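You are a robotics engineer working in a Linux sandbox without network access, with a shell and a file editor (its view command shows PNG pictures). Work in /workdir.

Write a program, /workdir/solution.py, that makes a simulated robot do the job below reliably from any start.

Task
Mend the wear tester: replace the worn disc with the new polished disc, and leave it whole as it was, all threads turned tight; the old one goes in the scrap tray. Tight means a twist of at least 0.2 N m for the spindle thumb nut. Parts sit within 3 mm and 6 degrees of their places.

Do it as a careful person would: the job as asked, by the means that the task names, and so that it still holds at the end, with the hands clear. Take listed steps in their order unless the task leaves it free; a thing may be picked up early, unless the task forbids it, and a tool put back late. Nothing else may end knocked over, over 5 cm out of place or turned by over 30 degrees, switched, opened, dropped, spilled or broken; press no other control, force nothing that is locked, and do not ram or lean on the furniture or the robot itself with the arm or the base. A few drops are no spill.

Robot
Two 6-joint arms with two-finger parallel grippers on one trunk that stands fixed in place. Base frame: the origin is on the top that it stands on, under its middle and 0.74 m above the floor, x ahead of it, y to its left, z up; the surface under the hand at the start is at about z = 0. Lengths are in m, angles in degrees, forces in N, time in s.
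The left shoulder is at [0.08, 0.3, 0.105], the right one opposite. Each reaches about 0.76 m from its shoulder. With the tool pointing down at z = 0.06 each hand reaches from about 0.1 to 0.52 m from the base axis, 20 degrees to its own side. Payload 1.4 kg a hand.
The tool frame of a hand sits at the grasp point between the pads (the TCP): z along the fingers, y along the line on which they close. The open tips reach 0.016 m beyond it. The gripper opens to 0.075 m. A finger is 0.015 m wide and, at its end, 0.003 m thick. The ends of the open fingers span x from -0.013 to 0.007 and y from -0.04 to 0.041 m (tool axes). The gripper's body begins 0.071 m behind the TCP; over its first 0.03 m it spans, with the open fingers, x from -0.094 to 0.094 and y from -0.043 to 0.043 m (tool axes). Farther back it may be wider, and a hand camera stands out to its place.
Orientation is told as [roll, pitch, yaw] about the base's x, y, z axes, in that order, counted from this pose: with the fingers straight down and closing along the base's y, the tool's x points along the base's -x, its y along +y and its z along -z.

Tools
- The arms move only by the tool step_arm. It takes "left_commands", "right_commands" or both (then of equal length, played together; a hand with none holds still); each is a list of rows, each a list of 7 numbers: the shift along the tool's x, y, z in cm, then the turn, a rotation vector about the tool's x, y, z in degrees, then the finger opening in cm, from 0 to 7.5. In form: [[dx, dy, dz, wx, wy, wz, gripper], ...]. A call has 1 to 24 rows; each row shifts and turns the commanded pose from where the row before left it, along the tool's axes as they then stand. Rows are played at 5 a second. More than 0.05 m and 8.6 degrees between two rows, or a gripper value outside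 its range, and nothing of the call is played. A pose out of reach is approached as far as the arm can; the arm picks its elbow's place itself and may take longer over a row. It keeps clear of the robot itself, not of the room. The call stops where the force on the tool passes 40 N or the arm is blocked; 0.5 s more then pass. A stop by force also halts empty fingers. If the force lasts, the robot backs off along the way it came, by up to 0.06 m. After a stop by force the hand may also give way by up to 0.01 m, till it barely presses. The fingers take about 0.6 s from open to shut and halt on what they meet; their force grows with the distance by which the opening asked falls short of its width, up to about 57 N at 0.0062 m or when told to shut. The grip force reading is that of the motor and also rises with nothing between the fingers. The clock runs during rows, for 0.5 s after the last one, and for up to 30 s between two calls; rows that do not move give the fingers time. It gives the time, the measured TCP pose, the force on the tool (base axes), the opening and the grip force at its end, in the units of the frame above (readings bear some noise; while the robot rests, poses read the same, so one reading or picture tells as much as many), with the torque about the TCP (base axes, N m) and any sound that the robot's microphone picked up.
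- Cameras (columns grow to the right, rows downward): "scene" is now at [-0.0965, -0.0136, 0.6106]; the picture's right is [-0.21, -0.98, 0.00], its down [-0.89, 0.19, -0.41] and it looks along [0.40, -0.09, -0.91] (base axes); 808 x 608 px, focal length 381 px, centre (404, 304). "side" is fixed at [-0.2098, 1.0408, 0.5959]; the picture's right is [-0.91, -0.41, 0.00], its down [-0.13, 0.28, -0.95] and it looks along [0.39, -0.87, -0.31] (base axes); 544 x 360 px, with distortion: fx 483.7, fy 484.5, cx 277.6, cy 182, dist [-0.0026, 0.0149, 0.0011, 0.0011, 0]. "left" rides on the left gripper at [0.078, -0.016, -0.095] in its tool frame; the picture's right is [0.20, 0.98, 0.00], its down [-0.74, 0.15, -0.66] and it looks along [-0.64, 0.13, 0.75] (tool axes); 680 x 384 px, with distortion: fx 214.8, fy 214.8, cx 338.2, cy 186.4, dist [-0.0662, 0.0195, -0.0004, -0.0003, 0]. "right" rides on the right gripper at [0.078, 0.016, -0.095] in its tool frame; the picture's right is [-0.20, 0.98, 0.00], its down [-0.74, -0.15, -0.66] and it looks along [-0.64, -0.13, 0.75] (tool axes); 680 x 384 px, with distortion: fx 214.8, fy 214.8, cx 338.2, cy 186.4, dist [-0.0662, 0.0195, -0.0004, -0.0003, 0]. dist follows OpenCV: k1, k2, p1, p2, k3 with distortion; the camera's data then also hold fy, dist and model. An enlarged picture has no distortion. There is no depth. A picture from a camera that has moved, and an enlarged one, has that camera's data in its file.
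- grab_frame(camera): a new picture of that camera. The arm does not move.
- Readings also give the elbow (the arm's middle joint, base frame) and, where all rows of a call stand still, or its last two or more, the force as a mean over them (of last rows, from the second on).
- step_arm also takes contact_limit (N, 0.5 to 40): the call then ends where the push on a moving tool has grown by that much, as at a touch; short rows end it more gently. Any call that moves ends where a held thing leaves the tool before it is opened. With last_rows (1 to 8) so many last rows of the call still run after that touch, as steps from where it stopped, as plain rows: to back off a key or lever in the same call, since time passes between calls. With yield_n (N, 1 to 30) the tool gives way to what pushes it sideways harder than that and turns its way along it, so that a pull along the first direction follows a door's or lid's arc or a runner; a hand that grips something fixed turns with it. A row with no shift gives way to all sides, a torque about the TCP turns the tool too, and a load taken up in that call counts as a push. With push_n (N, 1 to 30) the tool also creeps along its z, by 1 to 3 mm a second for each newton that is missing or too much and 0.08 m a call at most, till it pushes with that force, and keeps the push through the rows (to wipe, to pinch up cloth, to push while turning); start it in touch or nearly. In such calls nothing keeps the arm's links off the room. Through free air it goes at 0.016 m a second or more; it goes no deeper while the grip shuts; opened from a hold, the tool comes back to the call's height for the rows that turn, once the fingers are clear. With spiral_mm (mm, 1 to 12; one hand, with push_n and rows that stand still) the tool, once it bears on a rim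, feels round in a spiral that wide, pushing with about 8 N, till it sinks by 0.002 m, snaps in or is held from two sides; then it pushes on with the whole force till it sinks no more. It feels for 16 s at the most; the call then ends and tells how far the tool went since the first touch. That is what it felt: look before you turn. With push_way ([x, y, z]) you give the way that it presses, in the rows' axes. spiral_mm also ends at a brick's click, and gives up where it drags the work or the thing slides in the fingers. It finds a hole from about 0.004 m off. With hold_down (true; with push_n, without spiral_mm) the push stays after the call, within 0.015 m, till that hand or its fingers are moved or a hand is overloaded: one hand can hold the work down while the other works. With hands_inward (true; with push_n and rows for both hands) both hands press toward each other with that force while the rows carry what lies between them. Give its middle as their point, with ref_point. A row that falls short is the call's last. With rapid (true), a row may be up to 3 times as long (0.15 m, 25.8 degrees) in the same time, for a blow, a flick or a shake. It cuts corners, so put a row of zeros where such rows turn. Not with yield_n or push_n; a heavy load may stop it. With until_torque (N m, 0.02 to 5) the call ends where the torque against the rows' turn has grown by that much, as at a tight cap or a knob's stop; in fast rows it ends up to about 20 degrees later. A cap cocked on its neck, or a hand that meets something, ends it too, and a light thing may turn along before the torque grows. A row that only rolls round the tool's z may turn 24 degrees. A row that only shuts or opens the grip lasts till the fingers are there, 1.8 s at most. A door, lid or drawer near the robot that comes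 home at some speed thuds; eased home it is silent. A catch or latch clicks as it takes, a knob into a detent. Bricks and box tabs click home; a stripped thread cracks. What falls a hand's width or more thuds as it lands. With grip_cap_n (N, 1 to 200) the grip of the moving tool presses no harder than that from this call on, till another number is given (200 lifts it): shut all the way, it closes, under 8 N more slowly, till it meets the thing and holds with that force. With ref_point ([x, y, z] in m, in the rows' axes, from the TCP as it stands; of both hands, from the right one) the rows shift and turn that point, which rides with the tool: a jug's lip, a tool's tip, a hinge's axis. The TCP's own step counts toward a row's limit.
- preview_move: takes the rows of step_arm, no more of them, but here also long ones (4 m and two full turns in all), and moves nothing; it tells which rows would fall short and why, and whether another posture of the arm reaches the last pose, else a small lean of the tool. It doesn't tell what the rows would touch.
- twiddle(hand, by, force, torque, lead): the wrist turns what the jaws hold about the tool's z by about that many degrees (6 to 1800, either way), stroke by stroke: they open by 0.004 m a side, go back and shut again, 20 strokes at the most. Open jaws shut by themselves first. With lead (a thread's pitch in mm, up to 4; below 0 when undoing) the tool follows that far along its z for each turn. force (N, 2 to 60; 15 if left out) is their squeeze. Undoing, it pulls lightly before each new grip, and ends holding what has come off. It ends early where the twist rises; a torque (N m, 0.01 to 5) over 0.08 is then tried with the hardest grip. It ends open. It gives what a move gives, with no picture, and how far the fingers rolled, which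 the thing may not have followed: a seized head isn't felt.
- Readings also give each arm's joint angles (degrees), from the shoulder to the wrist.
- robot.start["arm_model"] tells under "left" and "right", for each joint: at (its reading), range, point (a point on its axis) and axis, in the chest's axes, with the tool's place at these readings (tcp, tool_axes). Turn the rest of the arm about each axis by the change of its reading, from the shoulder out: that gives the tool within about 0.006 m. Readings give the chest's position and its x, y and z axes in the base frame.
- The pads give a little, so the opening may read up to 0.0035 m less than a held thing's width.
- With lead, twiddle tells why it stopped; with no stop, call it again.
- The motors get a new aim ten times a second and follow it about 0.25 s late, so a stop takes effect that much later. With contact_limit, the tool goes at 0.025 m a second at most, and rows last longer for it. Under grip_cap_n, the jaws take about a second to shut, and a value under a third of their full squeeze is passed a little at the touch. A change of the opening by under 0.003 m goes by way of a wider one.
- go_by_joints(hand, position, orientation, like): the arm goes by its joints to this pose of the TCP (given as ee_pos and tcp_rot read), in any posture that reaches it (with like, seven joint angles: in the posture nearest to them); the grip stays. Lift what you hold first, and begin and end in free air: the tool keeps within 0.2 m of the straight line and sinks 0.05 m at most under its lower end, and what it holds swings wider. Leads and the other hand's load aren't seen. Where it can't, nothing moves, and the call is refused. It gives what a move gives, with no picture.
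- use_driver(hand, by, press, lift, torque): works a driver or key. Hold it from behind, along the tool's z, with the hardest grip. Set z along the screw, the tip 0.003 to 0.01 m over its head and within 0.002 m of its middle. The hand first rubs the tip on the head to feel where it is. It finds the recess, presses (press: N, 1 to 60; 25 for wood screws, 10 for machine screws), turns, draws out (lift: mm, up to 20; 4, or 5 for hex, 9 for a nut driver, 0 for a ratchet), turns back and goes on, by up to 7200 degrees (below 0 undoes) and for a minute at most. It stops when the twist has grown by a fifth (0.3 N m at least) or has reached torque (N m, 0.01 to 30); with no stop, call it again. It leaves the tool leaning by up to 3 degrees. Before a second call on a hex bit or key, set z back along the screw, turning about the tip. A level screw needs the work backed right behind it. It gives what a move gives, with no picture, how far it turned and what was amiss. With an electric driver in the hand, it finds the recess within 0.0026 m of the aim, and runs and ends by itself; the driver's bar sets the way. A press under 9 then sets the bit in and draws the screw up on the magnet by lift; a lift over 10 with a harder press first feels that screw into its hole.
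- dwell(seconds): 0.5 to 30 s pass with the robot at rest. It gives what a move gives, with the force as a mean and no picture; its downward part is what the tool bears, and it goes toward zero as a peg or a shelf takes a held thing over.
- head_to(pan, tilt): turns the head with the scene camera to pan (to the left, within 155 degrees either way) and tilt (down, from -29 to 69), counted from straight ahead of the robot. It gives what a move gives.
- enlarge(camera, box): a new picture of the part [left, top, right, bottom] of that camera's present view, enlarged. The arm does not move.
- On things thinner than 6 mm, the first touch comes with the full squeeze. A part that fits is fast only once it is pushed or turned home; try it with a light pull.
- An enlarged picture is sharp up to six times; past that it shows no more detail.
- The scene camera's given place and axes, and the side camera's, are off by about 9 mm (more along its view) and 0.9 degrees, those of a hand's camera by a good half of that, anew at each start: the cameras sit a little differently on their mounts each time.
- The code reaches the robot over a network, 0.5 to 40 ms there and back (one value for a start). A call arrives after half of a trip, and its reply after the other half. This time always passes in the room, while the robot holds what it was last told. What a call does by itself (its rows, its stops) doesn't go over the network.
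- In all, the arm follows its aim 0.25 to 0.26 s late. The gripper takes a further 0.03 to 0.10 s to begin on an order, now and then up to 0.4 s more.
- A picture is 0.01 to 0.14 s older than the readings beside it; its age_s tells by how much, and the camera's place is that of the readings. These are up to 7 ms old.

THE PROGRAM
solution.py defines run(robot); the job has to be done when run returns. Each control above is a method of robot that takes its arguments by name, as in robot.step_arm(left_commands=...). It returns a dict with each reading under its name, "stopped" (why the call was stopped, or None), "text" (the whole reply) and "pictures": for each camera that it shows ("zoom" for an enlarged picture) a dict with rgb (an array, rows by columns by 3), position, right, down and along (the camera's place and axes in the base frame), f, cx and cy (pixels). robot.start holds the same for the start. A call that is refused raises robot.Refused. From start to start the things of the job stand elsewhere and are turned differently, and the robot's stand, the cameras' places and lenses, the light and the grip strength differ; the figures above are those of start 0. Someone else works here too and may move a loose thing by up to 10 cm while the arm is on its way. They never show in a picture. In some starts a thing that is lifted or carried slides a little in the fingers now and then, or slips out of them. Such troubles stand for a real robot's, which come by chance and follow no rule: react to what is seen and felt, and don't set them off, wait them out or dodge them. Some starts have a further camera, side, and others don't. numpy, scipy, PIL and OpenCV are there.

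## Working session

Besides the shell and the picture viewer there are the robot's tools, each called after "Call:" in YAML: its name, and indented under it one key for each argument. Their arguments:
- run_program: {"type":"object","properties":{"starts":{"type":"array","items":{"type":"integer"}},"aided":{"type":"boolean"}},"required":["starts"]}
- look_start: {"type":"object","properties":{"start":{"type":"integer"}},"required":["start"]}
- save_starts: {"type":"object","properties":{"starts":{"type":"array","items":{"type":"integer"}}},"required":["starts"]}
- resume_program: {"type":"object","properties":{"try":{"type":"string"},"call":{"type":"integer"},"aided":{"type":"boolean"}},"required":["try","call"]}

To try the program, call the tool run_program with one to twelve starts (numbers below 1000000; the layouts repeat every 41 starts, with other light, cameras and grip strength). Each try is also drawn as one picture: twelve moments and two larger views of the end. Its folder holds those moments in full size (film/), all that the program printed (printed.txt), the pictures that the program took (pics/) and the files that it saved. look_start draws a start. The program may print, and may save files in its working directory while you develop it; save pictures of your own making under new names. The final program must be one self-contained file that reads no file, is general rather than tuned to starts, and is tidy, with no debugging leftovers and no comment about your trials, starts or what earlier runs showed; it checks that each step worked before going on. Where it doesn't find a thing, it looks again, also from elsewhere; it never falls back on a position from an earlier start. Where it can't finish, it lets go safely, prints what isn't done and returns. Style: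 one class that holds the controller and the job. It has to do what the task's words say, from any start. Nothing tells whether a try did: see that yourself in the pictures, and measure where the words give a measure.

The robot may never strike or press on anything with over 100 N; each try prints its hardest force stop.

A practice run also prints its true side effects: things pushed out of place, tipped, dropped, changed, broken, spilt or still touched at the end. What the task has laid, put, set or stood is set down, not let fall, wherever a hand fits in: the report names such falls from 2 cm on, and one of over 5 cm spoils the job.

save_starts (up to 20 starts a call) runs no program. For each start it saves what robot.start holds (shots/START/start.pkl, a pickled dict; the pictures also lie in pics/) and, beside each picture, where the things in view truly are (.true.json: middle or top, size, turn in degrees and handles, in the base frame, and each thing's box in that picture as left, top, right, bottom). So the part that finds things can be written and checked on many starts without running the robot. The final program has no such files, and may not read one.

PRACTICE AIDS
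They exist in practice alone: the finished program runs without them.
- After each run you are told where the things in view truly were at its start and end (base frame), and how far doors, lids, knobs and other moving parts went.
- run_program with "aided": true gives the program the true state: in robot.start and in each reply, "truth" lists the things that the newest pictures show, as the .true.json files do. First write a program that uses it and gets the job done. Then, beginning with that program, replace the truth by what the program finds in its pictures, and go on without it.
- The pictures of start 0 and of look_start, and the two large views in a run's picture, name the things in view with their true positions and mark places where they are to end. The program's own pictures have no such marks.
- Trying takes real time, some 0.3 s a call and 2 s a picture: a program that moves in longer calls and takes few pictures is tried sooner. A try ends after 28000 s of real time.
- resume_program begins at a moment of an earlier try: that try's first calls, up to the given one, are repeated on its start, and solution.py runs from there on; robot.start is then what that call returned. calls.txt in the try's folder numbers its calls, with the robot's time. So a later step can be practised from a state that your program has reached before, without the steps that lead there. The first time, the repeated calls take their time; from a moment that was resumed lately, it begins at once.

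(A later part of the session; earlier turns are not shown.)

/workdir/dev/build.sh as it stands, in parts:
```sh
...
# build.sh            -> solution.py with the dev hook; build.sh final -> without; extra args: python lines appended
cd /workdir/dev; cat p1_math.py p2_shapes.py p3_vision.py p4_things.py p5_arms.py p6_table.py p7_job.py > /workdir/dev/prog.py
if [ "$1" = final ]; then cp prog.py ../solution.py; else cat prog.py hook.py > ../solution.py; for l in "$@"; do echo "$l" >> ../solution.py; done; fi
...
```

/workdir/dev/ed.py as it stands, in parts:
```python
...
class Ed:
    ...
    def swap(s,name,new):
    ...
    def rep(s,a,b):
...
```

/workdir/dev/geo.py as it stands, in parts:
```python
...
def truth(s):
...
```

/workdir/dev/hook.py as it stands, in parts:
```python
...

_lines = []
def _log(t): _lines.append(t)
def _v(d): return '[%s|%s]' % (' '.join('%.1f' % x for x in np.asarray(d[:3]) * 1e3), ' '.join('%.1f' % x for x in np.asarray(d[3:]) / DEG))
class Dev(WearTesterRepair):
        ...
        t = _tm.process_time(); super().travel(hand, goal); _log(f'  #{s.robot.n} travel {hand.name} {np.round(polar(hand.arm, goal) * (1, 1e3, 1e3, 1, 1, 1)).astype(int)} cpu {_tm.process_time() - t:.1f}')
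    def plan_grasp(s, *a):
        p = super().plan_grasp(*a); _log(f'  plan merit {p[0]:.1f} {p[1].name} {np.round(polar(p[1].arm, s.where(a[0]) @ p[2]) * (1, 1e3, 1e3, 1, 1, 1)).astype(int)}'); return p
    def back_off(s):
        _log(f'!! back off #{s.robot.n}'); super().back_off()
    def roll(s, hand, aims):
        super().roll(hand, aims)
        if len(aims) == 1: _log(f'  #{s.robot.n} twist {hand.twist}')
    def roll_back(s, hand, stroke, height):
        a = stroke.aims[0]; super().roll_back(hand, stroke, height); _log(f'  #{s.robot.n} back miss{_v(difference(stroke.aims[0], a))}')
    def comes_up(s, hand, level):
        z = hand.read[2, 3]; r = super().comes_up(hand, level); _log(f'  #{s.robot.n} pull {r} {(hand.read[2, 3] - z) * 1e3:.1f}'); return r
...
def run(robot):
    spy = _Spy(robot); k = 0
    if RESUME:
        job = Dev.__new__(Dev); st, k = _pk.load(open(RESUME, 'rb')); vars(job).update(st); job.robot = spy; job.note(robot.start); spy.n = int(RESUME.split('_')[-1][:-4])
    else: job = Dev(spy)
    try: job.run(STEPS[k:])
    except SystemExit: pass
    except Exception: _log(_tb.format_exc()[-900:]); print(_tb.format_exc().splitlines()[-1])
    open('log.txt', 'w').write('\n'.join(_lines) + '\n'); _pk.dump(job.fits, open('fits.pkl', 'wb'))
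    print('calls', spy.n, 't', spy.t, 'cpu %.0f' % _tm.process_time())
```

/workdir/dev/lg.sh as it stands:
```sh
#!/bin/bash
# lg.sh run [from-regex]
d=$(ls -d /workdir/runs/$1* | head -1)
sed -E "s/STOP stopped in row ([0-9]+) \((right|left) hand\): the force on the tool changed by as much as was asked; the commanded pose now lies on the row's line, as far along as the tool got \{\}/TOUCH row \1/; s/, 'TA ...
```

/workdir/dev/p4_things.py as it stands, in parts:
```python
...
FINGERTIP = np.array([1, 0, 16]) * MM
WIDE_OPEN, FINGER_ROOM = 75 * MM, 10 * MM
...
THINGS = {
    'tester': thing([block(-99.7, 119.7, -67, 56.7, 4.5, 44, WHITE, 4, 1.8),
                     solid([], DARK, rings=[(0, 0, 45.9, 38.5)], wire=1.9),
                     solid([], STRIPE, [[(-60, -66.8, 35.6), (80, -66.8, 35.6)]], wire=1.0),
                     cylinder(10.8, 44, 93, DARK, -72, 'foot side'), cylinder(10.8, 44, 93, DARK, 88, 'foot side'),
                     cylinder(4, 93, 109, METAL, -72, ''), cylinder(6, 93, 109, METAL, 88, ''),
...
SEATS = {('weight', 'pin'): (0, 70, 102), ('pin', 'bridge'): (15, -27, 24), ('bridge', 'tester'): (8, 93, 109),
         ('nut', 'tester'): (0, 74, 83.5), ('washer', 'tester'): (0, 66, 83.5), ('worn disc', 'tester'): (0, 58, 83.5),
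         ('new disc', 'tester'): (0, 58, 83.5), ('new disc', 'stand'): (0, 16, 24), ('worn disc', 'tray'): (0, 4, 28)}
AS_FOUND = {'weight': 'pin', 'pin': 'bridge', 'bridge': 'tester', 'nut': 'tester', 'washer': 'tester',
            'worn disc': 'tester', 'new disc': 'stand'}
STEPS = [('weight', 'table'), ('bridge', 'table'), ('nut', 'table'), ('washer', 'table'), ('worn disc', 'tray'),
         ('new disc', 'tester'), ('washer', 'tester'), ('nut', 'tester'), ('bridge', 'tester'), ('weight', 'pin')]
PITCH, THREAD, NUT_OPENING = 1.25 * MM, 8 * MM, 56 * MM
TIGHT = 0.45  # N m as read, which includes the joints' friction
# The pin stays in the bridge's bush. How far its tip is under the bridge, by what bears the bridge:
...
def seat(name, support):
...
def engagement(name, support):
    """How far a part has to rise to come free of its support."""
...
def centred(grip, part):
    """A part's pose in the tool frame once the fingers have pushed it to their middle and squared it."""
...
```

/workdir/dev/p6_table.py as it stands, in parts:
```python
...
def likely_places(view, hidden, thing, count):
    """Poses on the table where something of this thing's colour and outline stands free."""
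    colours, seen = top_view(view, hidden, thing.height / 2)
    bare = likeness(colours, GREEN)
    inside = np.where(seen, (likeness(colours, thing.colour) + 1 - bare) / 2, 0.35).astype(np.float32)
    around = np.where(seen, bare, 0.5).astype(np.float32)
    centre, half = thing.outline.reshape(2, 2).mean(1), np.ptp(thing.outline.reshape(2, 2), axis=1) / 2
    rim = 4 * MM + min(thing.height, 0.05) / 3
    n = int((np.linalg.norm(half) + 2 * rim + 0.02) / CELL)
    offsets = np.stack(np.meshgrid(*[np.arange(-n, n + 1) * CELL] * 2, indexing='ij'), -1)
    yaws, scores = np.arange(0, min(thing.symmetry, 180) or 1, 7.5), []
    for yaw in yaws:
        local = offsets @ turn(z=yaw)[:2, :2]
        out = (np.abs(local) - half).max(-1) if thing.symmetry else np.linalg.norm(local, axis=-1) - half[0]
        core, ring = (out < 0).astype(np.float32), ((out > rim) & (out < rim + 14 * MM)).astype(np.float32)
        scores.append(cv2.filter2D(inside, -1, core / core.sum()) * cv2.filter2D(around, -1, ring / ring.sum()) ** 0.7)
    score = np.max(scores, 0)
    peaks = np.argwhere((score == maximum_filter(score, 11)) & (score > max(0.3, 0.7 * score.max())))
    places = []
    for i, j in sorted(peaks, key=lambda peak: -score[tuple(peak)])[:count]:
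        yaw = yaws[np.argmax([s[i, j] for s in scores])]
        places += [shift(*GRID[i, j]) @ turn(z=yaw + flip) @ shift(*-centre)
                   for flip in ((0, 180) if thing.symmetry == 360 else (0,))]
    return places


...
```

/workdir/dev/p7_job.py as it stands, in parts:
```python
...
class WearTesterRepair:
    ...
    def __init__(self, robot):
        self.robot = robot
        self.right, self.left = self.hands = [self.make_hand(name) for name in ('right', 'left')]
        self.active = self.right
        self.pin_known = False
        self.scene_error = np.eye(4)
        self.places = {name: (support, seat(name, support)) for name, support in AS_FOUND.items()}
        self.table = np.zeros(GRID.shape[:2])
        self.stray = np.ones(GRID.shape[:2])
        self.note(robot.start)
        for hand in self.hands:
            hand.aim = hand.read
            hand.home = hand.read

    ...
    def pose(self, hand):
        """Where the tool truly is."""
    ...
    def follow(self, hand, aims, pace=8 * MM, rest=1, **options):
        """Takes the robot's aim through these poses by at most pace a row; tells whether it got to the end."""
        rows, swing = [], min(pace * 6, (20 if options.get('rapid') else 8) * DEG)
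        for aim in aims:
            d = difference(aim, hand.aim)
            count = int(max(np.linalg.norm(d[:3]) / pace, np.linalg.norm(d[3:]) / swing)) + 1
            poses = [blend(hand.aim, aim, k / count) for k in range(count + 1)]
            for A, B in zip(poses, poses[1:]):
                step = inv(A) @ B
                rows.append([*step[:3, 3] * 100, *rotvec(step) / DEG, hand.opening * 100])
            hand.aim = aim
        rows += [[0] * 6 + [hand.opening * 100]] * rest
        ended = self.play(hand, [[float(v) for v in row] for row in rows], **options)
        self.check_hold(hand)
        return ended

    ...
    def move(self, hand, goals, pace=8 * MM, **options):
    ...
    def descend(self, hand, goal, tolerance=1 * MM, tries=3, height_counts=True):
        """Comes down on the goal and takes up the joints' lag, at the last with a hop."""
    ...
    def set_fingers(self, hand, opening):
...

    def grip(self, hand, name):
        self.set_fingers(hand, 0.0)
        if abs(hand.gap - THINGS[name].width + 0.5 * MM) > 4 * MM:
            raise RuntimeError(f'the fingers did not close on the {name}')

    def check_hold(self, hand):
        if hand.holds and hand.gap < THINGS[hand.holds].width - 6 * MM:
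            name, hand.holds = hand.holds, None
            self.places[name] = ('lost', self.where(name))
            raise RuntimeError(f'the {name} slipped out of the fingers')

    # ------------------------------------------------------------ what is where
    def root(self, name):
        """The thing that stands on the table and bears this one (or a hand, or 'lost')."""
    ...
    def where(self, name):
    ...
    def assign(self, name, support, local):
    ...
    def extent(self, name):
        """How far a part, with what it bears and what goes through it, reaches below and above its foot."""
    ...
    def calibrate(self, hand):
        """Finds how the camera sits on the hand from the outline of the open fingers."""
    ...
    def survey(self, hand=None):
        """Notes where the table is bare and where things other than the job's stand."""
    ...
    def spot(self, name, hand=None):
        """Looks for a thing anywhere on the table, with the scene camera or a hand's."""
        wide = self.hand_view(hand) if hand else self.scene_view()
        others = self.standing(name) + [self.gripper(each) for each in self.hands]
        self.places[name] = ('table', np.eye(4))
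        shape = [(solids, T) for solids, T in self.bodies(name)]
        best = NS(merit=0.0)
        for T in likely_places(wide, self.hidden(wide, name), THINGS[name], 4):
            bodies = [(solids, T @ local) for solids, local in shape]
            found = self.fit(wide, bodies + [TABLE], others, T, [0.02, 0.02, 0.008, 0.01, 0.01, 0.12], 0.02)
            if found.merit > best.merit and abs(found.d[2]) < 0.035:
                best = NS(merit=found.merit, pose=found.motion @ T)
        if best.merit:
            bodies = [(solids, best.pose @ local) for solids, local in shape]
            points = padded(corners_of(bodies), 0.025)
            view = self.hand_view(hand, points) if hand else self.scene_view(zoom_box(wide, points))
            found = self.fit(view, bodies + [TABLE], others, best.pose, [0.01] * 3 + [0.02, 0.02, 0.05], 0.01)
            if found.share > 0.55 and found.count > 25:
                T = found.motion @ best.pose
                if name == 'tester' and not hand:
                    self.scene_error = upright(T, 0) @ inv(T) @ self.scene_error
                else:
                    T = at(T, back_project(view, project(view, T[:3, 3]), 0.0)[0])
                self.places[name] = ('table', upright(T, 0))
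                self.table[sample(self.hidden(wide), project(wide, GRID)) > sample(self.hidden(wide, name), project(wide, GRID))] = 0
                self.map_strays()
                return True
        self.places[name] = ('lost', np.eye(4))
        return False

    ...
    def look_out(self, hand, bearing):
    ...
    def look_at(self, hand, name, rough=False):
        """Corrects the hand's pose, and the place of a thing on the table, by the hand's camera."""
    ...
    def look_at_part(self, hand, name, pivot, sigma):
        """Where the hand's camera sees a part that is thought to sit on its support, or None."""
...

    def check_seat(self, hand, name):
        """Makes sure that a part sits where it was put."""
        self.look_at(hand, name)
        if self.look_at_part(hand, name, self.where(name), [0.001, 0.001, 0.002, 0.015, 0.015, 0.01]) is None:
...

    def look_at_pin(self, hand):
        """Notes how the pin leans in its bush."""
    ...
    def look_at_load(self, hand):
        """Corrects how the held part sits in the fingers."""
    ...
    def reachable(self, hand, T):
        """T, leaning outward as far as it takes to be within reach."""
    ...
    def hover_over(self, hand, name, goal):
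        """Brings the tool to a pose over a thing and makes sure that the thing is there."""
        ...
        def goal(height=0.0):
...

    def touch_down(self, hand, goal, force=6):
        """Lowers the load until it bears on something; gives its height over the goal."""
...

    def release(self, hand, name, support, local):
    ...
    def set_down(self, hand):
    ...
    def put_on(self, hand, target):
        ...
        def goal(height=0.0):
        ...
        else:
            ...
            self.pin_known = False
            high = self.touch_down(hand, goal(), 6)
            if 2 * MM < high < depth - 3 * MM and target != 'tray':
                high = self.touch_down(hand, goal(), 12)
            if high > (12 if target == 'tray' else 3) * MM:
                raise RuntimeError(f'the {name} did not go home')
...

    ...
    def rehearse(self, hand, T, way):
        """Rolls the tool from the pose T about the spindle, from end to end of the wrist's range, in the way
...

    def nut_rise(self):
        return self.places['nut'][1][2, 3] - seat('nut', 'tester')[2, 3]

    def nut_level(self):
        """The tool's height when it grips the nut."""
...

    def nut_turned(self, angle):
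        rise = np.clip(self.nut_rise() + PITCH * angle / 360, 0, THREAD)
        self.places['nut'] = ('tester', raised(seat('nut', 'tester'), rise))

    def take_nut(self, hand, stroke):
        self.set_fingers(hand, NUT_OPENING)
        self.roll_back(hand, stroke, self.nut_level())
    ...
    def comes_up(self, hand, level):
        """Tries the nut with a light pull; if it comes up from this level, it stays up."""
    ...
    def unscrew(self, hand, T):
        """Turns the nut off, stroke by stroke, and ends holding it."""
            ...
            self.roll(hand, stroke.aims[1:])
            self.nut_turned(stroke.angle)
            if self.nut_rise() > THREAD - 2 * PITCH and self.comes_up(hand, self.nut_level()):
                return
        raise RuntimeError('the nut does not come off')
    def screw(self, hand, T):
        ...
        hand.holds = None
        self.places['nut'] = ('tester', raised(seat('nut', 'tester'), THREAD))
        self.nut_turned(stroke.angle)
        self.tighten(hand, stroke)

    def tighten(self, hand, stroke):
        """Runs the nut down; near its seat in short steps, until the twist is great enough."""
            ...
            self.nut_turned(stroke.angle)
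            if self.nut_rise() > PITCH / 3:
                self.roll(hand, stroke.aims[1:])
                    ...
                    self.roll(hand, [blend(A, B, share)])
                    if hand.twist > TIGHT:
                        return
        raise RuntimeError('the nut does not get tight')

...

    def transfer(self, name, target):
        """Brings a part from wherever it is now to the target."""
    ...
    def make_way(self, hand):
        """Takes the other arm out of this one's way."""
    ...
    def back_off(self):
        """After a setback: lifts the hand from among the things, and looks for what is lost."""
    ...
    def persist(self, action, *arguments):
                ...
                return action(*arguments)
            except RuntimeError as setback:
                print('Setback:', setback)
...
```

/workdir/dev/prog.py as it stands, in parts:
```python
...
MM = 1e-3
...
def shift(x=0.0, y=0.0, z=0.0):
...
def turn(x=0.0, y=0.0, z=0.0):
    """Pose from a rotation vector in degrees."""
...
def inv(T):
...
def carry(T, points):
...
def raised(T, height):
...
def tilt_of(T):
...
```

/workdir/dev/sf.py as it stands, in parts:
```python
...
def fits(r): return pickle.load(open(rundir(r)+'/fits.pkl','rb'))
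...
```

```bash
cd /workdir/dev; W=330 ./lg.sh 020_start6 | sed -n 1,40p; grep -h "touch high" ../runs/020_*/log.txt ../runs/017*/log.txt | head -0; for r in ../runs/020_*; do echo $r; awk '/^==/{s=$2" "$3" "$4" "$5} /touch high/{print "   ", s, $4, $5,$6,$7,$8,$9}' $r/log.txt | grep table; done
```

```text
  #2 fit0 calibrate [] d[-1.7 -1.2 -3.7|-0.0 -0.2 -0.3] share 0.86 n 150
  #3 fit1 spot ['tester'] d[-3.6 -29.6 -15.8|-2.4 0.8 6.9] share 0.47 n 461
  #3 fit2 spot ['tester'] d[-4.6 -5.2 7.3|0.5 0.1 7.5] share 0.88 n 886
  #3 fit3 spot ['tester'] d[-2.8 5.3 7.9|0.4 -0.4 -1.0] share 0.31 n 260
  #3 fit4 spot ['tester'] d[11.5 -12.0 -1.0|0.2 -0.5 1.9] share 0.30 n 263
  #3 fit5 spot ['tester'] d[-12.6 -2.6 8.9|-0.3 -0.5 14.6] share 0.28 n 213
  #3 fit6 spot ['tester'] d[19.4 17.8 5.6|0.1 -0.2 -0.0] share 0.27 n 238
  #3 fit7 spot ['tester'] d[-3.1 10.8 3.4|0.1 0.1 -5.5] share 0.23 n 184
  #3 fit8 spot ['tester'] d[29.4 -20.0 -4.2|-0.2 0.3 -0.9] share 0.28 n 200
  #4 fit9 spot ['tester'] d[-1.0 -1.2 1.6|0.0 0.2 0.1] share 0.90 n 908
  #5 fit10 spot ['tray'] d[0.4 -3.9 -5.5|0.2 0.2 -0.4] share 0.83 n 235
  #5 fit11 spot ['tray'] d[7.0 -24.6 4.3|0.0 0.1 0.6] share 0.50 n 153
  #6 fit12 spot ['tray'] d[6.4 4.4 -6.5|-0.1 0.3 -0.3] share 0.99 n 232
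  #7 fit13 spot ['stand'] d[-2.5 -5.1 0.0|0.1 0.1 0.5] share 0.52 n 225
  #7 fit14 spot ['stand'] d[1.3 1.2 6.5|-0.4 -0.1 -1.9] share 0.82 n 391
  #8 fit15 spot ['stand'] d[-0.0 -0.1 -0.1|-0.1 0.2 -0.1] share 0.80 n 380
  #9 travel right [ 31 200 210 -20   0   0] cpu 0.0
  #10 fit16 look_at ['tester'] d[6.9 3.4 -1.4|0.3 -1.8 -0.2] share 0.93 n 981
== weight -> table #11 t=10.4
  plan merit 8.6 right [ 27 335 156 -20  -1  -2]
  #12 travel right [ 27 335 208 -20  -1  -2] cpu 0.0
  #13 fit17 look_at ['tester'] d[1.0 -0.1 0.4|0.2 0.1 -0.3] share 0.88 n 619
  #14 descend z 178.4 calls 1 miss[-0.6 -0.3 1.0|0.3 -0.0 0.1] trim[2.0 -1.0 -0.1|-0.1 -0.2 -0.4] F[3.7, 1.4, 3.2]
  #15 fit18 look_at ['tester'] d[-0.7 0.0 0.2|0.1 -0.1 -0.0] share 0.89 n 662
  #17 descend z 156.4 calls 2 miss[-0.5 0.5 -0.2|0.0 -0.0 -0.0] trim[-0.1 0.2 -0.3|0.2 -0.4 -0.0] F[2.9, 1.1, 2.2]
  #18 fingers 0 gap 47.1 force 55.6 F[-0.5, -0.8, -0.6]
  #19 step_arm {} STOP stopped in row 11 (right hand): the held thing left the tool; the commanded pose is now the measured one {} F[0.4, 0.0, -0.5] M[0.04, -0.02, 0.04] gap 0.0001
!! #19 the weight slipped out of the fingers
!! back off #19
  #20 fingers 56 gap 55.8 force 0.1 F[-0.1, 0.1, 0.8]
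  #22 fit19 spot ['weight'] d[-10.7 -1.3 -1.1|-0.1 -0.0 -0.0] share 0.20 n 18
  #22 fit20 spot ['weight'] d[-10.0 -0.6 -0.4|-0.0 -0.0 -0.0] share 0.14 n 13
  #22 fit21 spot ['weight'] d[2.1 8.6 -0.0|0.0 -0.0 -0.0] share 0.30 n 31
  #22 fit22 spot ['weight'] d[8.2 -10.9 3.8|0.0 -0.0 0.0] share 0.30 n 32
  #23 fit23 spot ['weight'] d[-4.6 -2.4 -1.0|-0.2 0.1 -0.0] share 0.07 n 8
  #24 travel right [ 45 200 210 -20   0   0] cpu 0.0
  #26 fit24 spot ['weight'] d[-10.7 -1.5 -1.2|-0.1 -0.0 0.0] share 0.19 n 17
  #26 fit25 spot ['weight'] d[-10.0 -0.6 -0.4|-0.0 -0.0 -0.0] share 0.16 n 14
  #26 fit26 spot ['weight'] d[-2.9 -9.9 0.3|-0.0 -0.0 -0.0] share 0.29 n 31
  #27 fit27 spot ['weight'] d[2.6 4.5 -2.5|-0.3 -0.0 -0.0] share 0.15 n 16
../runs/020_start1
    weight -> table #11 2.2 off[1.5 0.5 2.2|0.1 -0.1 -0.1]
    bridge -> table #25 -0.8 off[0.0 -0.3 -0.8|-0.3 -0.2 -0.0]
    nut -> table #40 8.1 off[-1.4 -0.6 8.1|-0.1 0.2 -0.0]
    washer -> table #130 1.0 off[-0.5 -0.2 1.0|-0.3 0.2 -0.0]
../runs/020_start10
    weight -> table #11 1.1 off[-1.5 0.1 1.1|-0.2 0.1 -0.0]
    bridge -> table #25 2.4 off[2.0 -0.8 2.4|-0.3 0.1 -0.5]
    nut -> table #40 -2.0 off[-0.2 -0.8 -2.0|-0.1 0.3 0.1]
    washer -> table #131 1.6 off[0.5 -3.0 1.6|-0.3 0.2 -0.2]
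../runs/020_start23
    weight -> table #11 0.1 off[0.6 0.1 0.1|0.0 -0.4 -0.1]
    bridge -> table #25 2.8 off[-0.3 -0.1 2.8|-0.0 -0.1 -0.2]
    nut -> table #43 2.2 off[0.2 -0.5 2.2|-0.2 -0.0 -0.2]
    washer -> table #134 1.3 off[0.6 1.0 1.3|0.5 0.3 0.1]
../runs/020_start6
```

```bash
cd /workdir/dev; python3 - <<'E'
import pickle
f=pickle.load(open('../runs/020_start10/fits.pkl','rb'))
for k,v in f[20]['truth'].items(): print(k,{a:b for a,b in v.items() if a not in('name','box')})
E
cat load.py | head -40; W=200 ./lg.sh 020_start10 "== bridge -> tester" | head -60
```

```text
wear tester base {'centre': [0.339, -0.107, 0.055], 'size': [0.22, 0.124, 0.109], 'yaw': -71.0, 'tilt': 0, 'foot_top_z': [0.0, 0.109]}
polished disc {'centre': [0.333, -0.346, 0.02], 'size': [0.058, 0.058, 0.008], 'yaw': -57.0, 'tilt': 0, 'foot_top_z': [0.016, 0.024]}
clamp washer {'centre': [0.341, -0.096, 0.07], 'size': [0.028, 0.028, 0.008], 'yaw': -71.0, 'tilt': 0, 'foot_top_z': [0.066, 0.074]}
pin bridge {'centre': [0.343, -0.104, 0.105], 'size': [0.188, 0.028, 0.024], 'yaw': -71.0, 'tilt': 0, 'foot_top_z': [0.093, 0.117]}
wear pin {'centre': [0.347, -0.118, 0.117], 'size': [0.024, 0.021, 0.102], 'yaw': -71.0, 'tilt': 3, 'foot_top_z': [0.065, 0.169]}
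pin weight {'centre': [0.187, -0.11, 0.012], 'size': [0.048, 0.048, 0.024], 'yaw': -15.0, 'tilt': 0, 'foot_top_z': [0.0, 0.024]}
spindle thumb nut {'centre': [0.341, -0.096, 0.081], 'size': [0.027, 0.027, 0.015], 'yaw': -71.0, 'tilt': 0, 'foot_top_z': [0.074, 0.089]}
worn disc {'centre': [0.341, -0.096, 0.062], 'size': [0.058, 0.058, 0.008], 'yaw': -71.0, 'tilt': 0, 'foot_top_z': [0.058, 0.066]}
scrap tray floor {'top': [0.389, 0.166, 0.004], 'size': [0.108, 0.108], 'yaw': -100.0}
disc stand {'centre': [0.333, -0.346, 0.012], 'size': [0.084, 0.084, 0.024], 'yaw': -57.0, 'tilt': 0, 'foot_top_z': [0.0, 0.024]}
scrap tray {'centre': [0.389, 0.166, 0.014], 'size': [0.12, 0.12, 0.028], 'yaw': -100.0, 'tilt': 0, 'foot_top_z': [0.0, 0.028]}
leaflet {'centre': [0.565, -0.39, 0.133], 'size': [0.42, 0.193, 0.265], 'yaw': -95.0, 'tilt': 0, 'foot_top_z': [0.0, 0.265]}
import os
_d=os.path.dirname(os.path.abspath(__file__))
for _f in ('p1_math.py','p2_shapes.py','p3_vision.py'): exec(open(_d+'/'+_f).read())
import pickle,json
from PIL import Image
def rd(read,h='right'):
    T=shift(*read[h+'_ee_pos']); T[:3,:3]=Rotation.from_euler('xyz',read[h+'_tcp_rot'],degrees=True).as_matrix(); return T@FINGERS_DOWN
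def loadpic(f):
    d=json.load(open(f[:-4]+'.json')); d['rgb']=np.array(Image.open(f).convert('RGB')); return d
def overlay(view,bodies,others=[],k=2,spacing=1.5*MM,crop=None):
    im=cv2.resize(view.rgb.astype('uint8'),None,fx=k,fy=k,interpolation=cv2.INTER_CUBIC)
    e=visible_edges(view,bodies,others,spacing)
    if len(e.pixels):
      o,s=match_edges(view,e,3)
      for p,oo,ss in zip(e.pixels,o,s):
        u=((p+.5)*k-.5).round().astype(int)
        cv2.circle(im,tuple(map(int,u)),1,(0,255,0) if ss>0 and abs(oo)<1 else (255,0,255),-1)
    return im
def save(ims,cols=2,f='/workdir/dev/m.png',scale=1):
    h=max(i.shape[0] for i in ims);w=max(i.shape[1] for i in ims)
    W=np.zeros((h*((len(ims)+cols-1)//cols),w*cols,3),'uint8')
    for k,i in enumerate(ims): W[k//cols*h:k//cols*h+i.shape[0],k%cols*w:k%cols*w+i.shape[1]]=i
    if scale!=1: W=cv2.resize(W,None,fx=scale,fy=scale,interpolation=cv2.INTER_AREA)
    Image.fromarray(W).save(f)
def fmt(T): return '%s mm %s deg'%(np.round(T[:3,3]*1e3,1),np.round(rotvec(T)/DEG,2))
== bridge -> tester #310 t=475.3
  plan merit 6.8 right [-90 285  18 -10   0  -1]
  #312 travel right [-90 285 143 -10   0  -1] cpu 0.4
  #313 fit88 look_at ['bridge'] d[-0.0 2.9 0.4|-1.7 -0.8 -0.4] share 0.80 n 311
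  #314 descend z 40.5 calls 1 miss[0.8 0.5 -3.6|0.4 -0.4 -0.2] trim[-2.6 0.5 -0.1|-0.1 -0.5 -0.3] F[0.2, 0.3, 0.5]
  #315 fit89 look_at ['bridge'] d[0.1 -4.0 -1.5|-0.2 0.3 0.2] share 0.81 n 312
  #318 descend z 18.5 calls 3 miss[-0.6 1.1 -0.5|0.1 -0.0 -0.0] trim[0.6 0.3 -4.1|0.3 -1.0 -0.1] F[0.1, 0.1, 2.1]
  #319 fingers 0 gap 28.1 force 59.9 F[-1.1, -0.3, 2.2]
  #321 fit90 look_at_load ['bridge'] d[1.5 0.1 -0.3|0.1 -0.7 0.2] share 0.91 n 163
  #324 travel right [ 38 356 173  -6   9  72] cpu 0.2
  #325 fit91 look_at ['tester'] d[1.7 3.4 0.7|-0.2 -0.2 -0.2] share 0.87 n 214
  #326 fit92 look_at_load ['bridge'] d[0.2 0.1 -0.1|-0.1 -0.0 -0.0] share 0.85 n 151
  #327 descend z 139.9 calls 1 miss[1.3 -0.9 -0.1|-0.4 -0.2 -0.2] trim[0.9 -2.3 2.6|-0.0 -0.9 -0.1] F[0.8, 0.0, -1.4]
  #328 fit93 look_at ['tester'] d[1.2 -0.1 -0.6|0.5 0.1 -0.3] share 0.90 n 238
  #330 descend z 130.9 calls 2 miss[0.0 0.3 1.8|0.4 -0.3 -0.0] trim[2.1 -3.5 6.3|0.0 -1.6 -0.4] F[1.1, 1.1, -3.3]
  #331 {lim: 6} TOUCH row 3 F[0.2, 2.3, -0.3] M[0.03, -0.01, 0.0] gap 0.0275
  #331 touch high 13.3 off[-0.6 -0.1 13.3|-0.2 0.3 0.1]
!! #331 the bridge did not go home
!! back off #331
== bridge -> tester #332 t=517.4
  #333 travel right [ 38 356 173  -6   9  72] cpu 0.0
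  #334 fit94 look_at ['tester'] d[-0.0 0.3 1.4|0.2 -0.2 0.1] share 0.82 n 226
  #335 fit95 look_at_load ['bridge'] d[0.2 0.1 -0.3|-0.1 0.0 -0.0] share 0.88 n 159
  #336 descend z 139.6 calls 1 miss[-0.6 1.1 -5.0|-0.2 0.4 0.2] trim[0.2 1.3 4.6|-0.2 0.2 0.1] F[2.9, 3.2, -0.3]
  #337 fit96 look_at ['tester'] d[-0.5 -0.6 -1.0|-0.2 0.3 0.1] share 0.89 n 248
  #339 descend z 130.6 calls 2 miss[-0.1 0.1 1.9|0.3 -0.3 0.0] trim[-1.9 1.2 -0.0|-0.2 1.0 0.4] F[1.5, 1.3, -1.0]
  #340 {lim: 6} TOUCH row 3 F[4.8, 4.1, 0.4] M[-0.03, 0.01, -0.05] gap 0.0275
  #340 touch high 10.2 off[0.3 -0.6 10.2|-0.4 0.1 -0.2]
  #341 {lim: 12} TOUCH row 11 F[-1.4, -0.9, -0.5] M[-0.06, 0.03, 0.01] gap 0.0275
  #341 touch high 0.7 off[-0.4 -0.5 0.7|0.9 -1.4 -0.2]
  #342 fingers 48 gap 47.8 force 0.0 F[1.0, 0.4, 0.2]
  #344 fit97 look_at ['tester'] d[-0.1 0.2 -0.1|-0.2 0.2 -0.3] share 0.67 n 366
  #345 fit98 look_at_part ['bridge'] d[-0.1 -0.2 -0.4|0.0 0.1 -0.1] share 0.85 n 197
  #346 fit99 look_at_part ['pin'] d[-0.2 0.0 -0.0|-0.1 0.2 3.9] share 0.64 n 97
== weight -> pin #346 t=530.8
  plan merit 8.5 right [ 55 230  20 -17  10  29]
  #347 travel right [ 55 230  64 -17  10  29] cpu 0.0
  #348 fit100 look_at ['weight'] d[0.0 -0.4 -0.1|0.5 0.5 -0.0] share 0.87 n 187
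  #349 descend z 42.4 calls 1 miss[0.9 1.0 1.1|0.5 -0.0 -0.0] trim[-0.9 -1.1 -2.0|-0.2 0.1 0.3] F[0.2, -0.3, 0.3]
  #350 fit101 look_at ['weight'] d[0.2 -0.3 -0.4|-0.3 -0.0 0.0] share 0.84 n 182
  #351 descend z 20.4 calls 1 miss[0.4 0.1 -1.3|-0.1 0.3 0.0] trim[-0.0 -0.1 -0.9|0.3 0.1 0.3] F[-0.3, -0.1, 1.2]
  #352 fingers 0 gap 47.0 force 59.6 F[-1.0, 1.5, 0.9]
  #354 fit102 look_at_load ['weight'] d[-1.2 -0.1 1.2|-0.7 0.1 0.3] share 0.78 n 149
  #355 travel right [ 32 340 217 -20   0   2] cpu 0.0
  #356 fit103 look_at ['tester'] d[0.4 -1.7 -1.4|-0.1 -0.1 -0.5] share 0.81 n 544
  #357 fit104 look_at_load ['weight'] d[0.3 0.2 -0.2|0.6 -0.5 -0.2] share 0.89 n 168
  #358 descend z 201.3 calls 1 miss[-1.9 0.3 0.8|0.4 -0.2 -0.0] trim[5.3 -0.3 9.4|1.3 -2.1 -0.2] F[1.7, 2.0, -0.8]
  #359 fit105 look_at ['tester'] d[-0.5 0.1 0.2|0.1 0.1 0.0] share 0.81 n 539
  #361 descend z 192.3 calls 2 miss[0.7 0.6 -0.7|-0.1 -0.1 -0.0] trim[3.1 1.7 9.7|1.9 -2.4 -0.1] F[0.7, 0.6, -3.3]
  #362 {lim: 6} TOUCH row 2 F[0.3, 0.1, -2.2] M[-0.02, -0.02, 0.0] gap 0.0467
  #362 touch high 29.9 off[-2.9 -2.8 29.9|-0.8 1.2 -0.1]
!! #362 the weight did not go home
!! back off #362
== weight -> pin #363 t=552.6
  #364 travel right [ 32 364 226 -20   1   2] cpu 0.0
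  #365 fit106 look_at ['tester'] d[-0.5 -0.2 -0.0|0.3 -0.0 0.1] share 0.73 n 460
  #366 fit107 look_at_part ['pin'] d[0.3 -0.1 -0.1|3.0 1.4 3.7] share 0.67 n 100
  #367 travel right [ 32 334 217 -23   3   5] cpu 0.0
  #368 fit108 look_at ['tester'] d[0.7 0.2 -0.6|-0.4 -0.1 -0.3] share 0.82 n 562
  #369 fit109 look_at_load ['weight'] d[0.0 0.1 -0.1|0.2 -0.0 -0.1] share 0.91 n 171
```

```bash
cd /workdir/dev; cat > /tmp/e.py <<'E'
import sys; sys.path.insert(0,'/workdir/dev')
from ed import Ed
Ed('p6_table.py').rep('''        scores.append(cv2.filter2D(inside, -1, core / core.sum()) * cv2.filter2D(around, -1, ring / ring.sum()) ** 0.7)''',
'''        freedom = np.maximum(cv2.filter2D(around, -1, ring / ring.sum()), 0)
        scores.append(cv2.filter2D(inside, -1, core / core.sum()) * freedom ** 0.7)''')
Ed('p4_things.py').rep('''TIGHT = 0.45''','''PRESS = 16 * MM  # the most that the aim leads a load that is set down; the joints give about 1 N a millimetre
TIGHT = 0.45''')
e=Ed('p7_job.py')
e.rep('''        self.pin_known = False
        self.scene_error''','''        self.pin_known, self.tight = False, True
        self.nut_rise = 0.0
        self.scene_error''')
e.swap('touch_down','''
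    def touch_down(self, hand, goal):
        """Lowers the load toward the goal until it no longer follows, then eases off; gives its height over the goal."""
        high = self.pose(hand)[2, 3] - goal[2, 3]
        for _ in range(8):
            before, aim = high, max(high - PRESS, min(high, 0) - PRESS / 2)
            self.move(hand, [raised(goal, aim)], 4 * MM)
            high = self.pose(hand)[2, 3] - goal[2, 3]
            if before - high < 2 * MM or (high < 2.5 * MM and high - aim > 5 * MM):
                break
        self.move(hand, [raised(goal, high - 2 * MM)], rest=0)
        return high
''')
e.rep('''            high = self.touch_down(hand, goal(), 6)
            if 2 * MM < high < depth - 3 * MM and target != 'tray':
                high = self.touch_down(hand, goal(), 12)
            if high > (12 if target == 'tray' else 3) * MM:''','''            if self.touch_down(hand, goal()) > (10 if target == 'tray' else 3) * MM:''')
e.swap('nut_rise','')
e.swap('nut_turned','''
    def nut_turned(self, angle):
        self.nut_rise = np.clip(self.nut_rise + PITCH * angle / 360, 0, THREAD)
        self.places['nut'] = ('tester', raised(seat('nut', 'tester'), self.nut_rise))
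        self.tight = False
''')
e.rep('''self.nut_rise() > THREAD - 2 * PITCH and self.comes_up(hand, self.nut_level()):
                return''','''self.nut_rise > THREAD - 2 * PITCH and self.comes_up(hand, self.nut_level()):
                self.nut_rise = THREAD
                return''')
e.rep("self.nut_rise() > PITCH / 3","self.nut_rise > PITCH / 3")
e.rep('''        self.places['nut'] = ('tester', raised(seat('nut', 'tester'), THREAD))
        self.nut_turned(stroke.angle)
        self.tighten''','''        self.nut_turned(stroke.angle)
        self.tighten''')
e.rep('''                    if hand.twist > TIGHT:
                        return''','''                    if hand.twist > TIGHT:
                        self.nut_rise, self.tight = 0.0, True
                        return''')
e.swap('grip','''
    def grip(self, hand, name):
        self.set_fingers(hand, 0.0)
        if abs(hand.gap - THINGS[name].width + 0.5 * MM) > 4 * MM:
            self.lose(name)
''')
e.swap('check_hold','''
    def check_hold(self, hand):
        if hand.holds and hand.gap < THINGS[hand.holds].width - 6 * MM:
            name, hand.holds = hand.holds, None
            self.lose(name, 'slipped out of the fingers')
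''')
e.swap('lose','''
    def lose(self, name, how='is not where it was'):
        self.places[name] = ('lost', self.where(name))
        raise RuntimeError(f'the {name} {how}')
''')
e.rep('''        self.places[name] = ('table', np.eye(4))
        shape =''','''        last = self.places.get(name, ('lost', np.eye(4)))
        self.assign(name, 'table', np.eye(4))
        shape =''')
e.rep('''        self.places[name] = ('lost', np.eye(4))
        return False''','''        self.places[name] = last
        return False''')
e.swap('find','''
    def spot_on_seat(self, name):
        """Looks by the hand's camera whether a lost part sits on one of its seats, or is perched above it."""
        hand, last = self.right, self.where(name)
        for support in (support for part, support in SEATS if part == name and self.root(support) in THINGS):
            home = raised(seat(name, support), self.nut_rise * (name == 'nut'))
            if np.linalg.norm((self.where(support) @ home - last)[:2, 3]) > 0.05:
                continue
            self.assign(name, support, home)
            grasp = self.plan_grasp(name, 'table', [hand])[2]
            over = raised(self.where(name) @ grasp, engagement(name, support) + self.extent(name)[1] + 0.02)
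            self.assign(name, 'lost', last)
            hand.opening = WIDE_OPEN
            self.hover_over(hand, support, over)
            for local in (home, raised(seat(name, support), engagement(name, support))):
                self.assign(name, support, local)
                if self.sits(hand, name):
                    return True
            self.assign(name, 'lost', last)
        return False

    def find(self, name):
        """Looks for a thing; where it doesn't show, with the arms elsewhere and by the right hand's camera."""
        if name in AS_FOUND and self.spot_on_seat(name) or self.spot(name):
            return
        for bearing in (45, 0, -50, 80):
            self.look_out(self.right, bearing)
            self.survey()
            if self.spot(name) or self.spot(name, self.right):
                return
        raise RuntimeError(f'the {name} is nowhere to be seen')
''')
e.swap('check_seat','''
    def sits(self, hand, name):
        """Whether the hand's camera sees a part where it is thought to be."""
        T = self.where(name)
        seen = self.look_at_part(hand, name, T, [0.001, 0.001, 0.002, 0.015, 0.015, 0.01])
        return seen is not None and abs(seen[2, 3] - T[2, 3]) < 2.5 * MM and tilt_of(seen) < 5

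    def check_seat(self, hand, name):
        """Makes sure that a part sits where it was put."""
        self.look_at(hand, name)
        if not self.sits(hand, name):
            self.lose(name)
        if name == 'bridge':
            self.look_at_pin(hand)
''')
e.swap('pick','''
    def approach(self, hand, name, grasp):
        """Brings the open fingers to just over a part."""
        part, tips = THINGS[name], carry(grasp, FINGERTIP)[2]
        threaded = (name, self.places[name][0]) == ('nut', 'tester')
        hand.opening = NUT_OPENING if threaded else min(part.width + 2 * FINGER_ROOM, WIDE_OPEN)
        self.hover_over(hand, name, raised(self.where(name) @ grasp, self.extent(name)[1] - tips + 0.025))
        low = raised(self.where(name) @ grasp, min(part.height - tips + 0.006, 0.022))
        self.descend(hand, self.reachable(hand, low), tries=1)

    def pick(self, hand, name, grasp):
        support = self.places[name][0]
        self.approach(hand, name, grasp)
        if (name, support) == ('nut', 'tester'):
            self.unscrew(hand, self.where(name) @ grasp)
            self.assign(name, hand.name, inv(grasp))
        else:
            self.look_at(hand, name)
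            self.descend(hand, self.where(name) @ grasp, 1.2 * MM)
            self.grip(hand, name)
            self.assign(name, hand.name, centred(inv(self.pose(hand)) @ self.where(name), THINGS[name]))
        hand.holds = name
        clear = raised(self.pose(hand), engagement(name, support) + 0.008)
        self.move(hand, [clear, self.reachable(hand, raised(clear, 0.018 + self.extent(name)[0]))], 6 * MM)
        self.look_at_load(hand)
''')
e.swap('transfer','''
    def is_at(self, name, target):
        support, local = self.places[name]
        level = seat(name, target)[2, 3] if target in THINGS else 0.0
        return support == target and local[2, 3] - level < 3 * MM and (self.tight or (name, target) != ('nut', 'tester'))

    def transfer(self, name, target):
        """Brings a part from wherever it is now to the target."""
        if self.is_at(name, target):
            return
        hand = next((hand for hand in self.hands if hand.holds == name), None)
        if hand is None:
            _, hand, grasp = self.plan_grasp(name, target, self.hands if name == 'worn disc' else [self.right])
            self.make_way(hand)
            if not hand.calibrated:
                self.calibrate(hand)
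            if name == 'nut' and self.places[name][0] == target and self.nut_rise < THREAD:
                self.approach(hand, name, grasp)
                self.tighten(hand, self.rehearse(hand, self.where(name) @ grasp, -1))
                self.release(hand, name, target, seat(name, target))
                return self.check_seat(hand, name)
            self.pick(hand, name, grasp)
        if target == 'table':
            self.set_down(hand)
        else:
            self.put_on(hand, target)
''')
e.swap('run','''
    def withdraw(self):
        """Sets down whatever is held and takes the hands clear."""
        for hand in self.hands:
            if hand.holds:
                self.set_down(hand)
        self.make_way(self.right)
        self.look_out(self.right, -20)

    def run(self, steps=STEPS):
        remaining = list(steps)
        try:
            if 'stand' not in self.places:
                self.persist(self.prepare)
            while remaining:
                self.persist(self.transfer, *remaining[0])
                remaining.pop(0)
        except RuntimeError:
            print('Not done:', '; '.join(f'{name} to {target}' for name, target in remaining))
        try:
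            self.persist(self.withdraw)
        except RuntimeError:
            print('The hands could not be taken clear.')
''')
e.rep("            except RuntimeError as setback:","            except (RuntimeError, self.robot.Refused) as setback:")
h=Ed('hook.py')
h.rep('''    def plan_grasp(s, *a):''','''    def look_at(s, hand, name, rough=False):
        r = super().look_at(hand, name, rough); tr = s.robot.truth
        if hand.holds and not rough and s.root(name) == 'tester' and _TN[hand.holds] in tr:
            B = s.where('tester'); b = tr[_TN['tester']]; TB = shift(*b['centre']) @ turn(z=b['yaw']) @ shift(-.010, .00515, -.0545)
            t = carry(inv(TB), tr[_TN[hand.holds]]['centre']); m = carry(inv(B) @ s.where(hand.holds), [0, 0, THINGS[hand.holds].height / 2])
            _log(f"    load est-true {np.round((m - t) * 1e3, 1)} tilt {tilt_of(s.where(hand.holds)):.1f}/{tr[_TN[hand.holds]]['tilt']}".replace('    ', '  ~'))
        return r
    def plan_grasp(s, *a):''')
h.rep("_lines = []","_lines = []\n_TN = {'tester': 'wear tester base', 'worn disc': 'worn disc', 'new disc': 'polished disc', 'washer': 'clamp washer', 'nut': 'spindle thumb nut', 'bridge': 'pin bridge', 'pin': 'wear pin', 'weight': 'pin weight', 'tray': 'scrap tray', 'stand': 'disc stand'}")
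h.rep('''_log(f'!! back off #{s.robot.n}'); super().back_off()''','''_log(f'!! back off #{s.robot.n}')
        try: super().back_off()
        except RuntimeError as e: _log(f'!! #{s.robot.n} {e}'); raise
    def find(s, name):
        try: super().find(name)
        finally:
            t = s.robot.truth.get(_TN[name], {}); _log(f"  #{s.robot.n} found {name} {s.places.get(name, '-')[0]} {np.round(s.where(name)[:3, 3], 3) if name in s.places else ''} truth {t.get('centre')} tilt {t.get('tilt')}")''')
h.rep("    try: job.run(STEPS[k:])","    Dev.fits = []; del _lines[:]\n    try: job.run(STEPS[k:])")
E
python3 /tmp/e.py; grep -n "nut_rise" p7_job.py; ./build.sh; cat tplan.py | head -30
```

```text
17:        self.nut_rise = 0.0
267:            home = raised(seat(name, support), self.nut_rise * (name == 'nut'))
610:        self.nut_rise = np.clip(self.nut_rise + PITCH * angle / 360, 0, THREAD)
611:        self.places['nut'] = ('tester', raised(seat('nut', 'tester'), self.nut_rise))
637:            if self.nut_rise > THREAD - 2 * PITCH and self.comes_up(hand, self.nut_level()):
638:                self.nut_rise = THREAD
662:            if self.nut_rise > PITCH / 3:
669:                        self.nut_rise, self.tight = 0.0, True
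690:            if name == 'nut' and self.places[name][0] == target and self.nut_rise < THREAD:
# offline planning check on the saved starts
import sys,pickle,time
from prog import *
from geo import S,truth
def pv(h,T): return str(np.round(polar(h.arm,T)*(1,1e3,1e3,1,1,1)).astype(int)[[0,1,3,5]]).replace('  ',' ')
for s in ([int(a) for a in sys.argv[1:]] or S):
    d=pickle.load(open(f'/workdir/shots/{s}/start.pkl','rb')); T=truth(s); t0=time.time()
    j=WearTesterRepair(NS(start=d)); j.picture=lambda c,b=None:d['pictures'][c]
    for n,tn in(('tester','worn disc'),('tray','scrap tray'),('stand','disc stand')): j.places[n]=('table',shift(*T[tn]['centre'][:2])@turn(z=T[tn]['yaw']))
    j.survey(); out=f'{s}:'
    for n,t in STEPS:
        j.right.read=from_polar(j.right.arm,[-20,.2,.21,-20,0,0])
        m,h,G=j.plan_grasp(n,t,j.hands if n=='worn disc' else [j.right]); grip=G; G=j.where(n)@G; out+=f' {n[:3]}{h.name[0] if n=="worn disc" else ""} {m:.1f}'+(pv(h,G) if m<6.5 else '')
        if t=='table':
            j.places[n]=(h.name,inv(grip)); P=j.parking(h,n,grip); j.assign(n,'table',P@inv(grip)); out+='P%d,%d'%tuple(polar(h.arm,P)[:2]*(1,1e3))
        else: j.assign(n,t,seat(n,t))
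    print(out,'%.0fs'%(time.time()-t0),flush=True)
```

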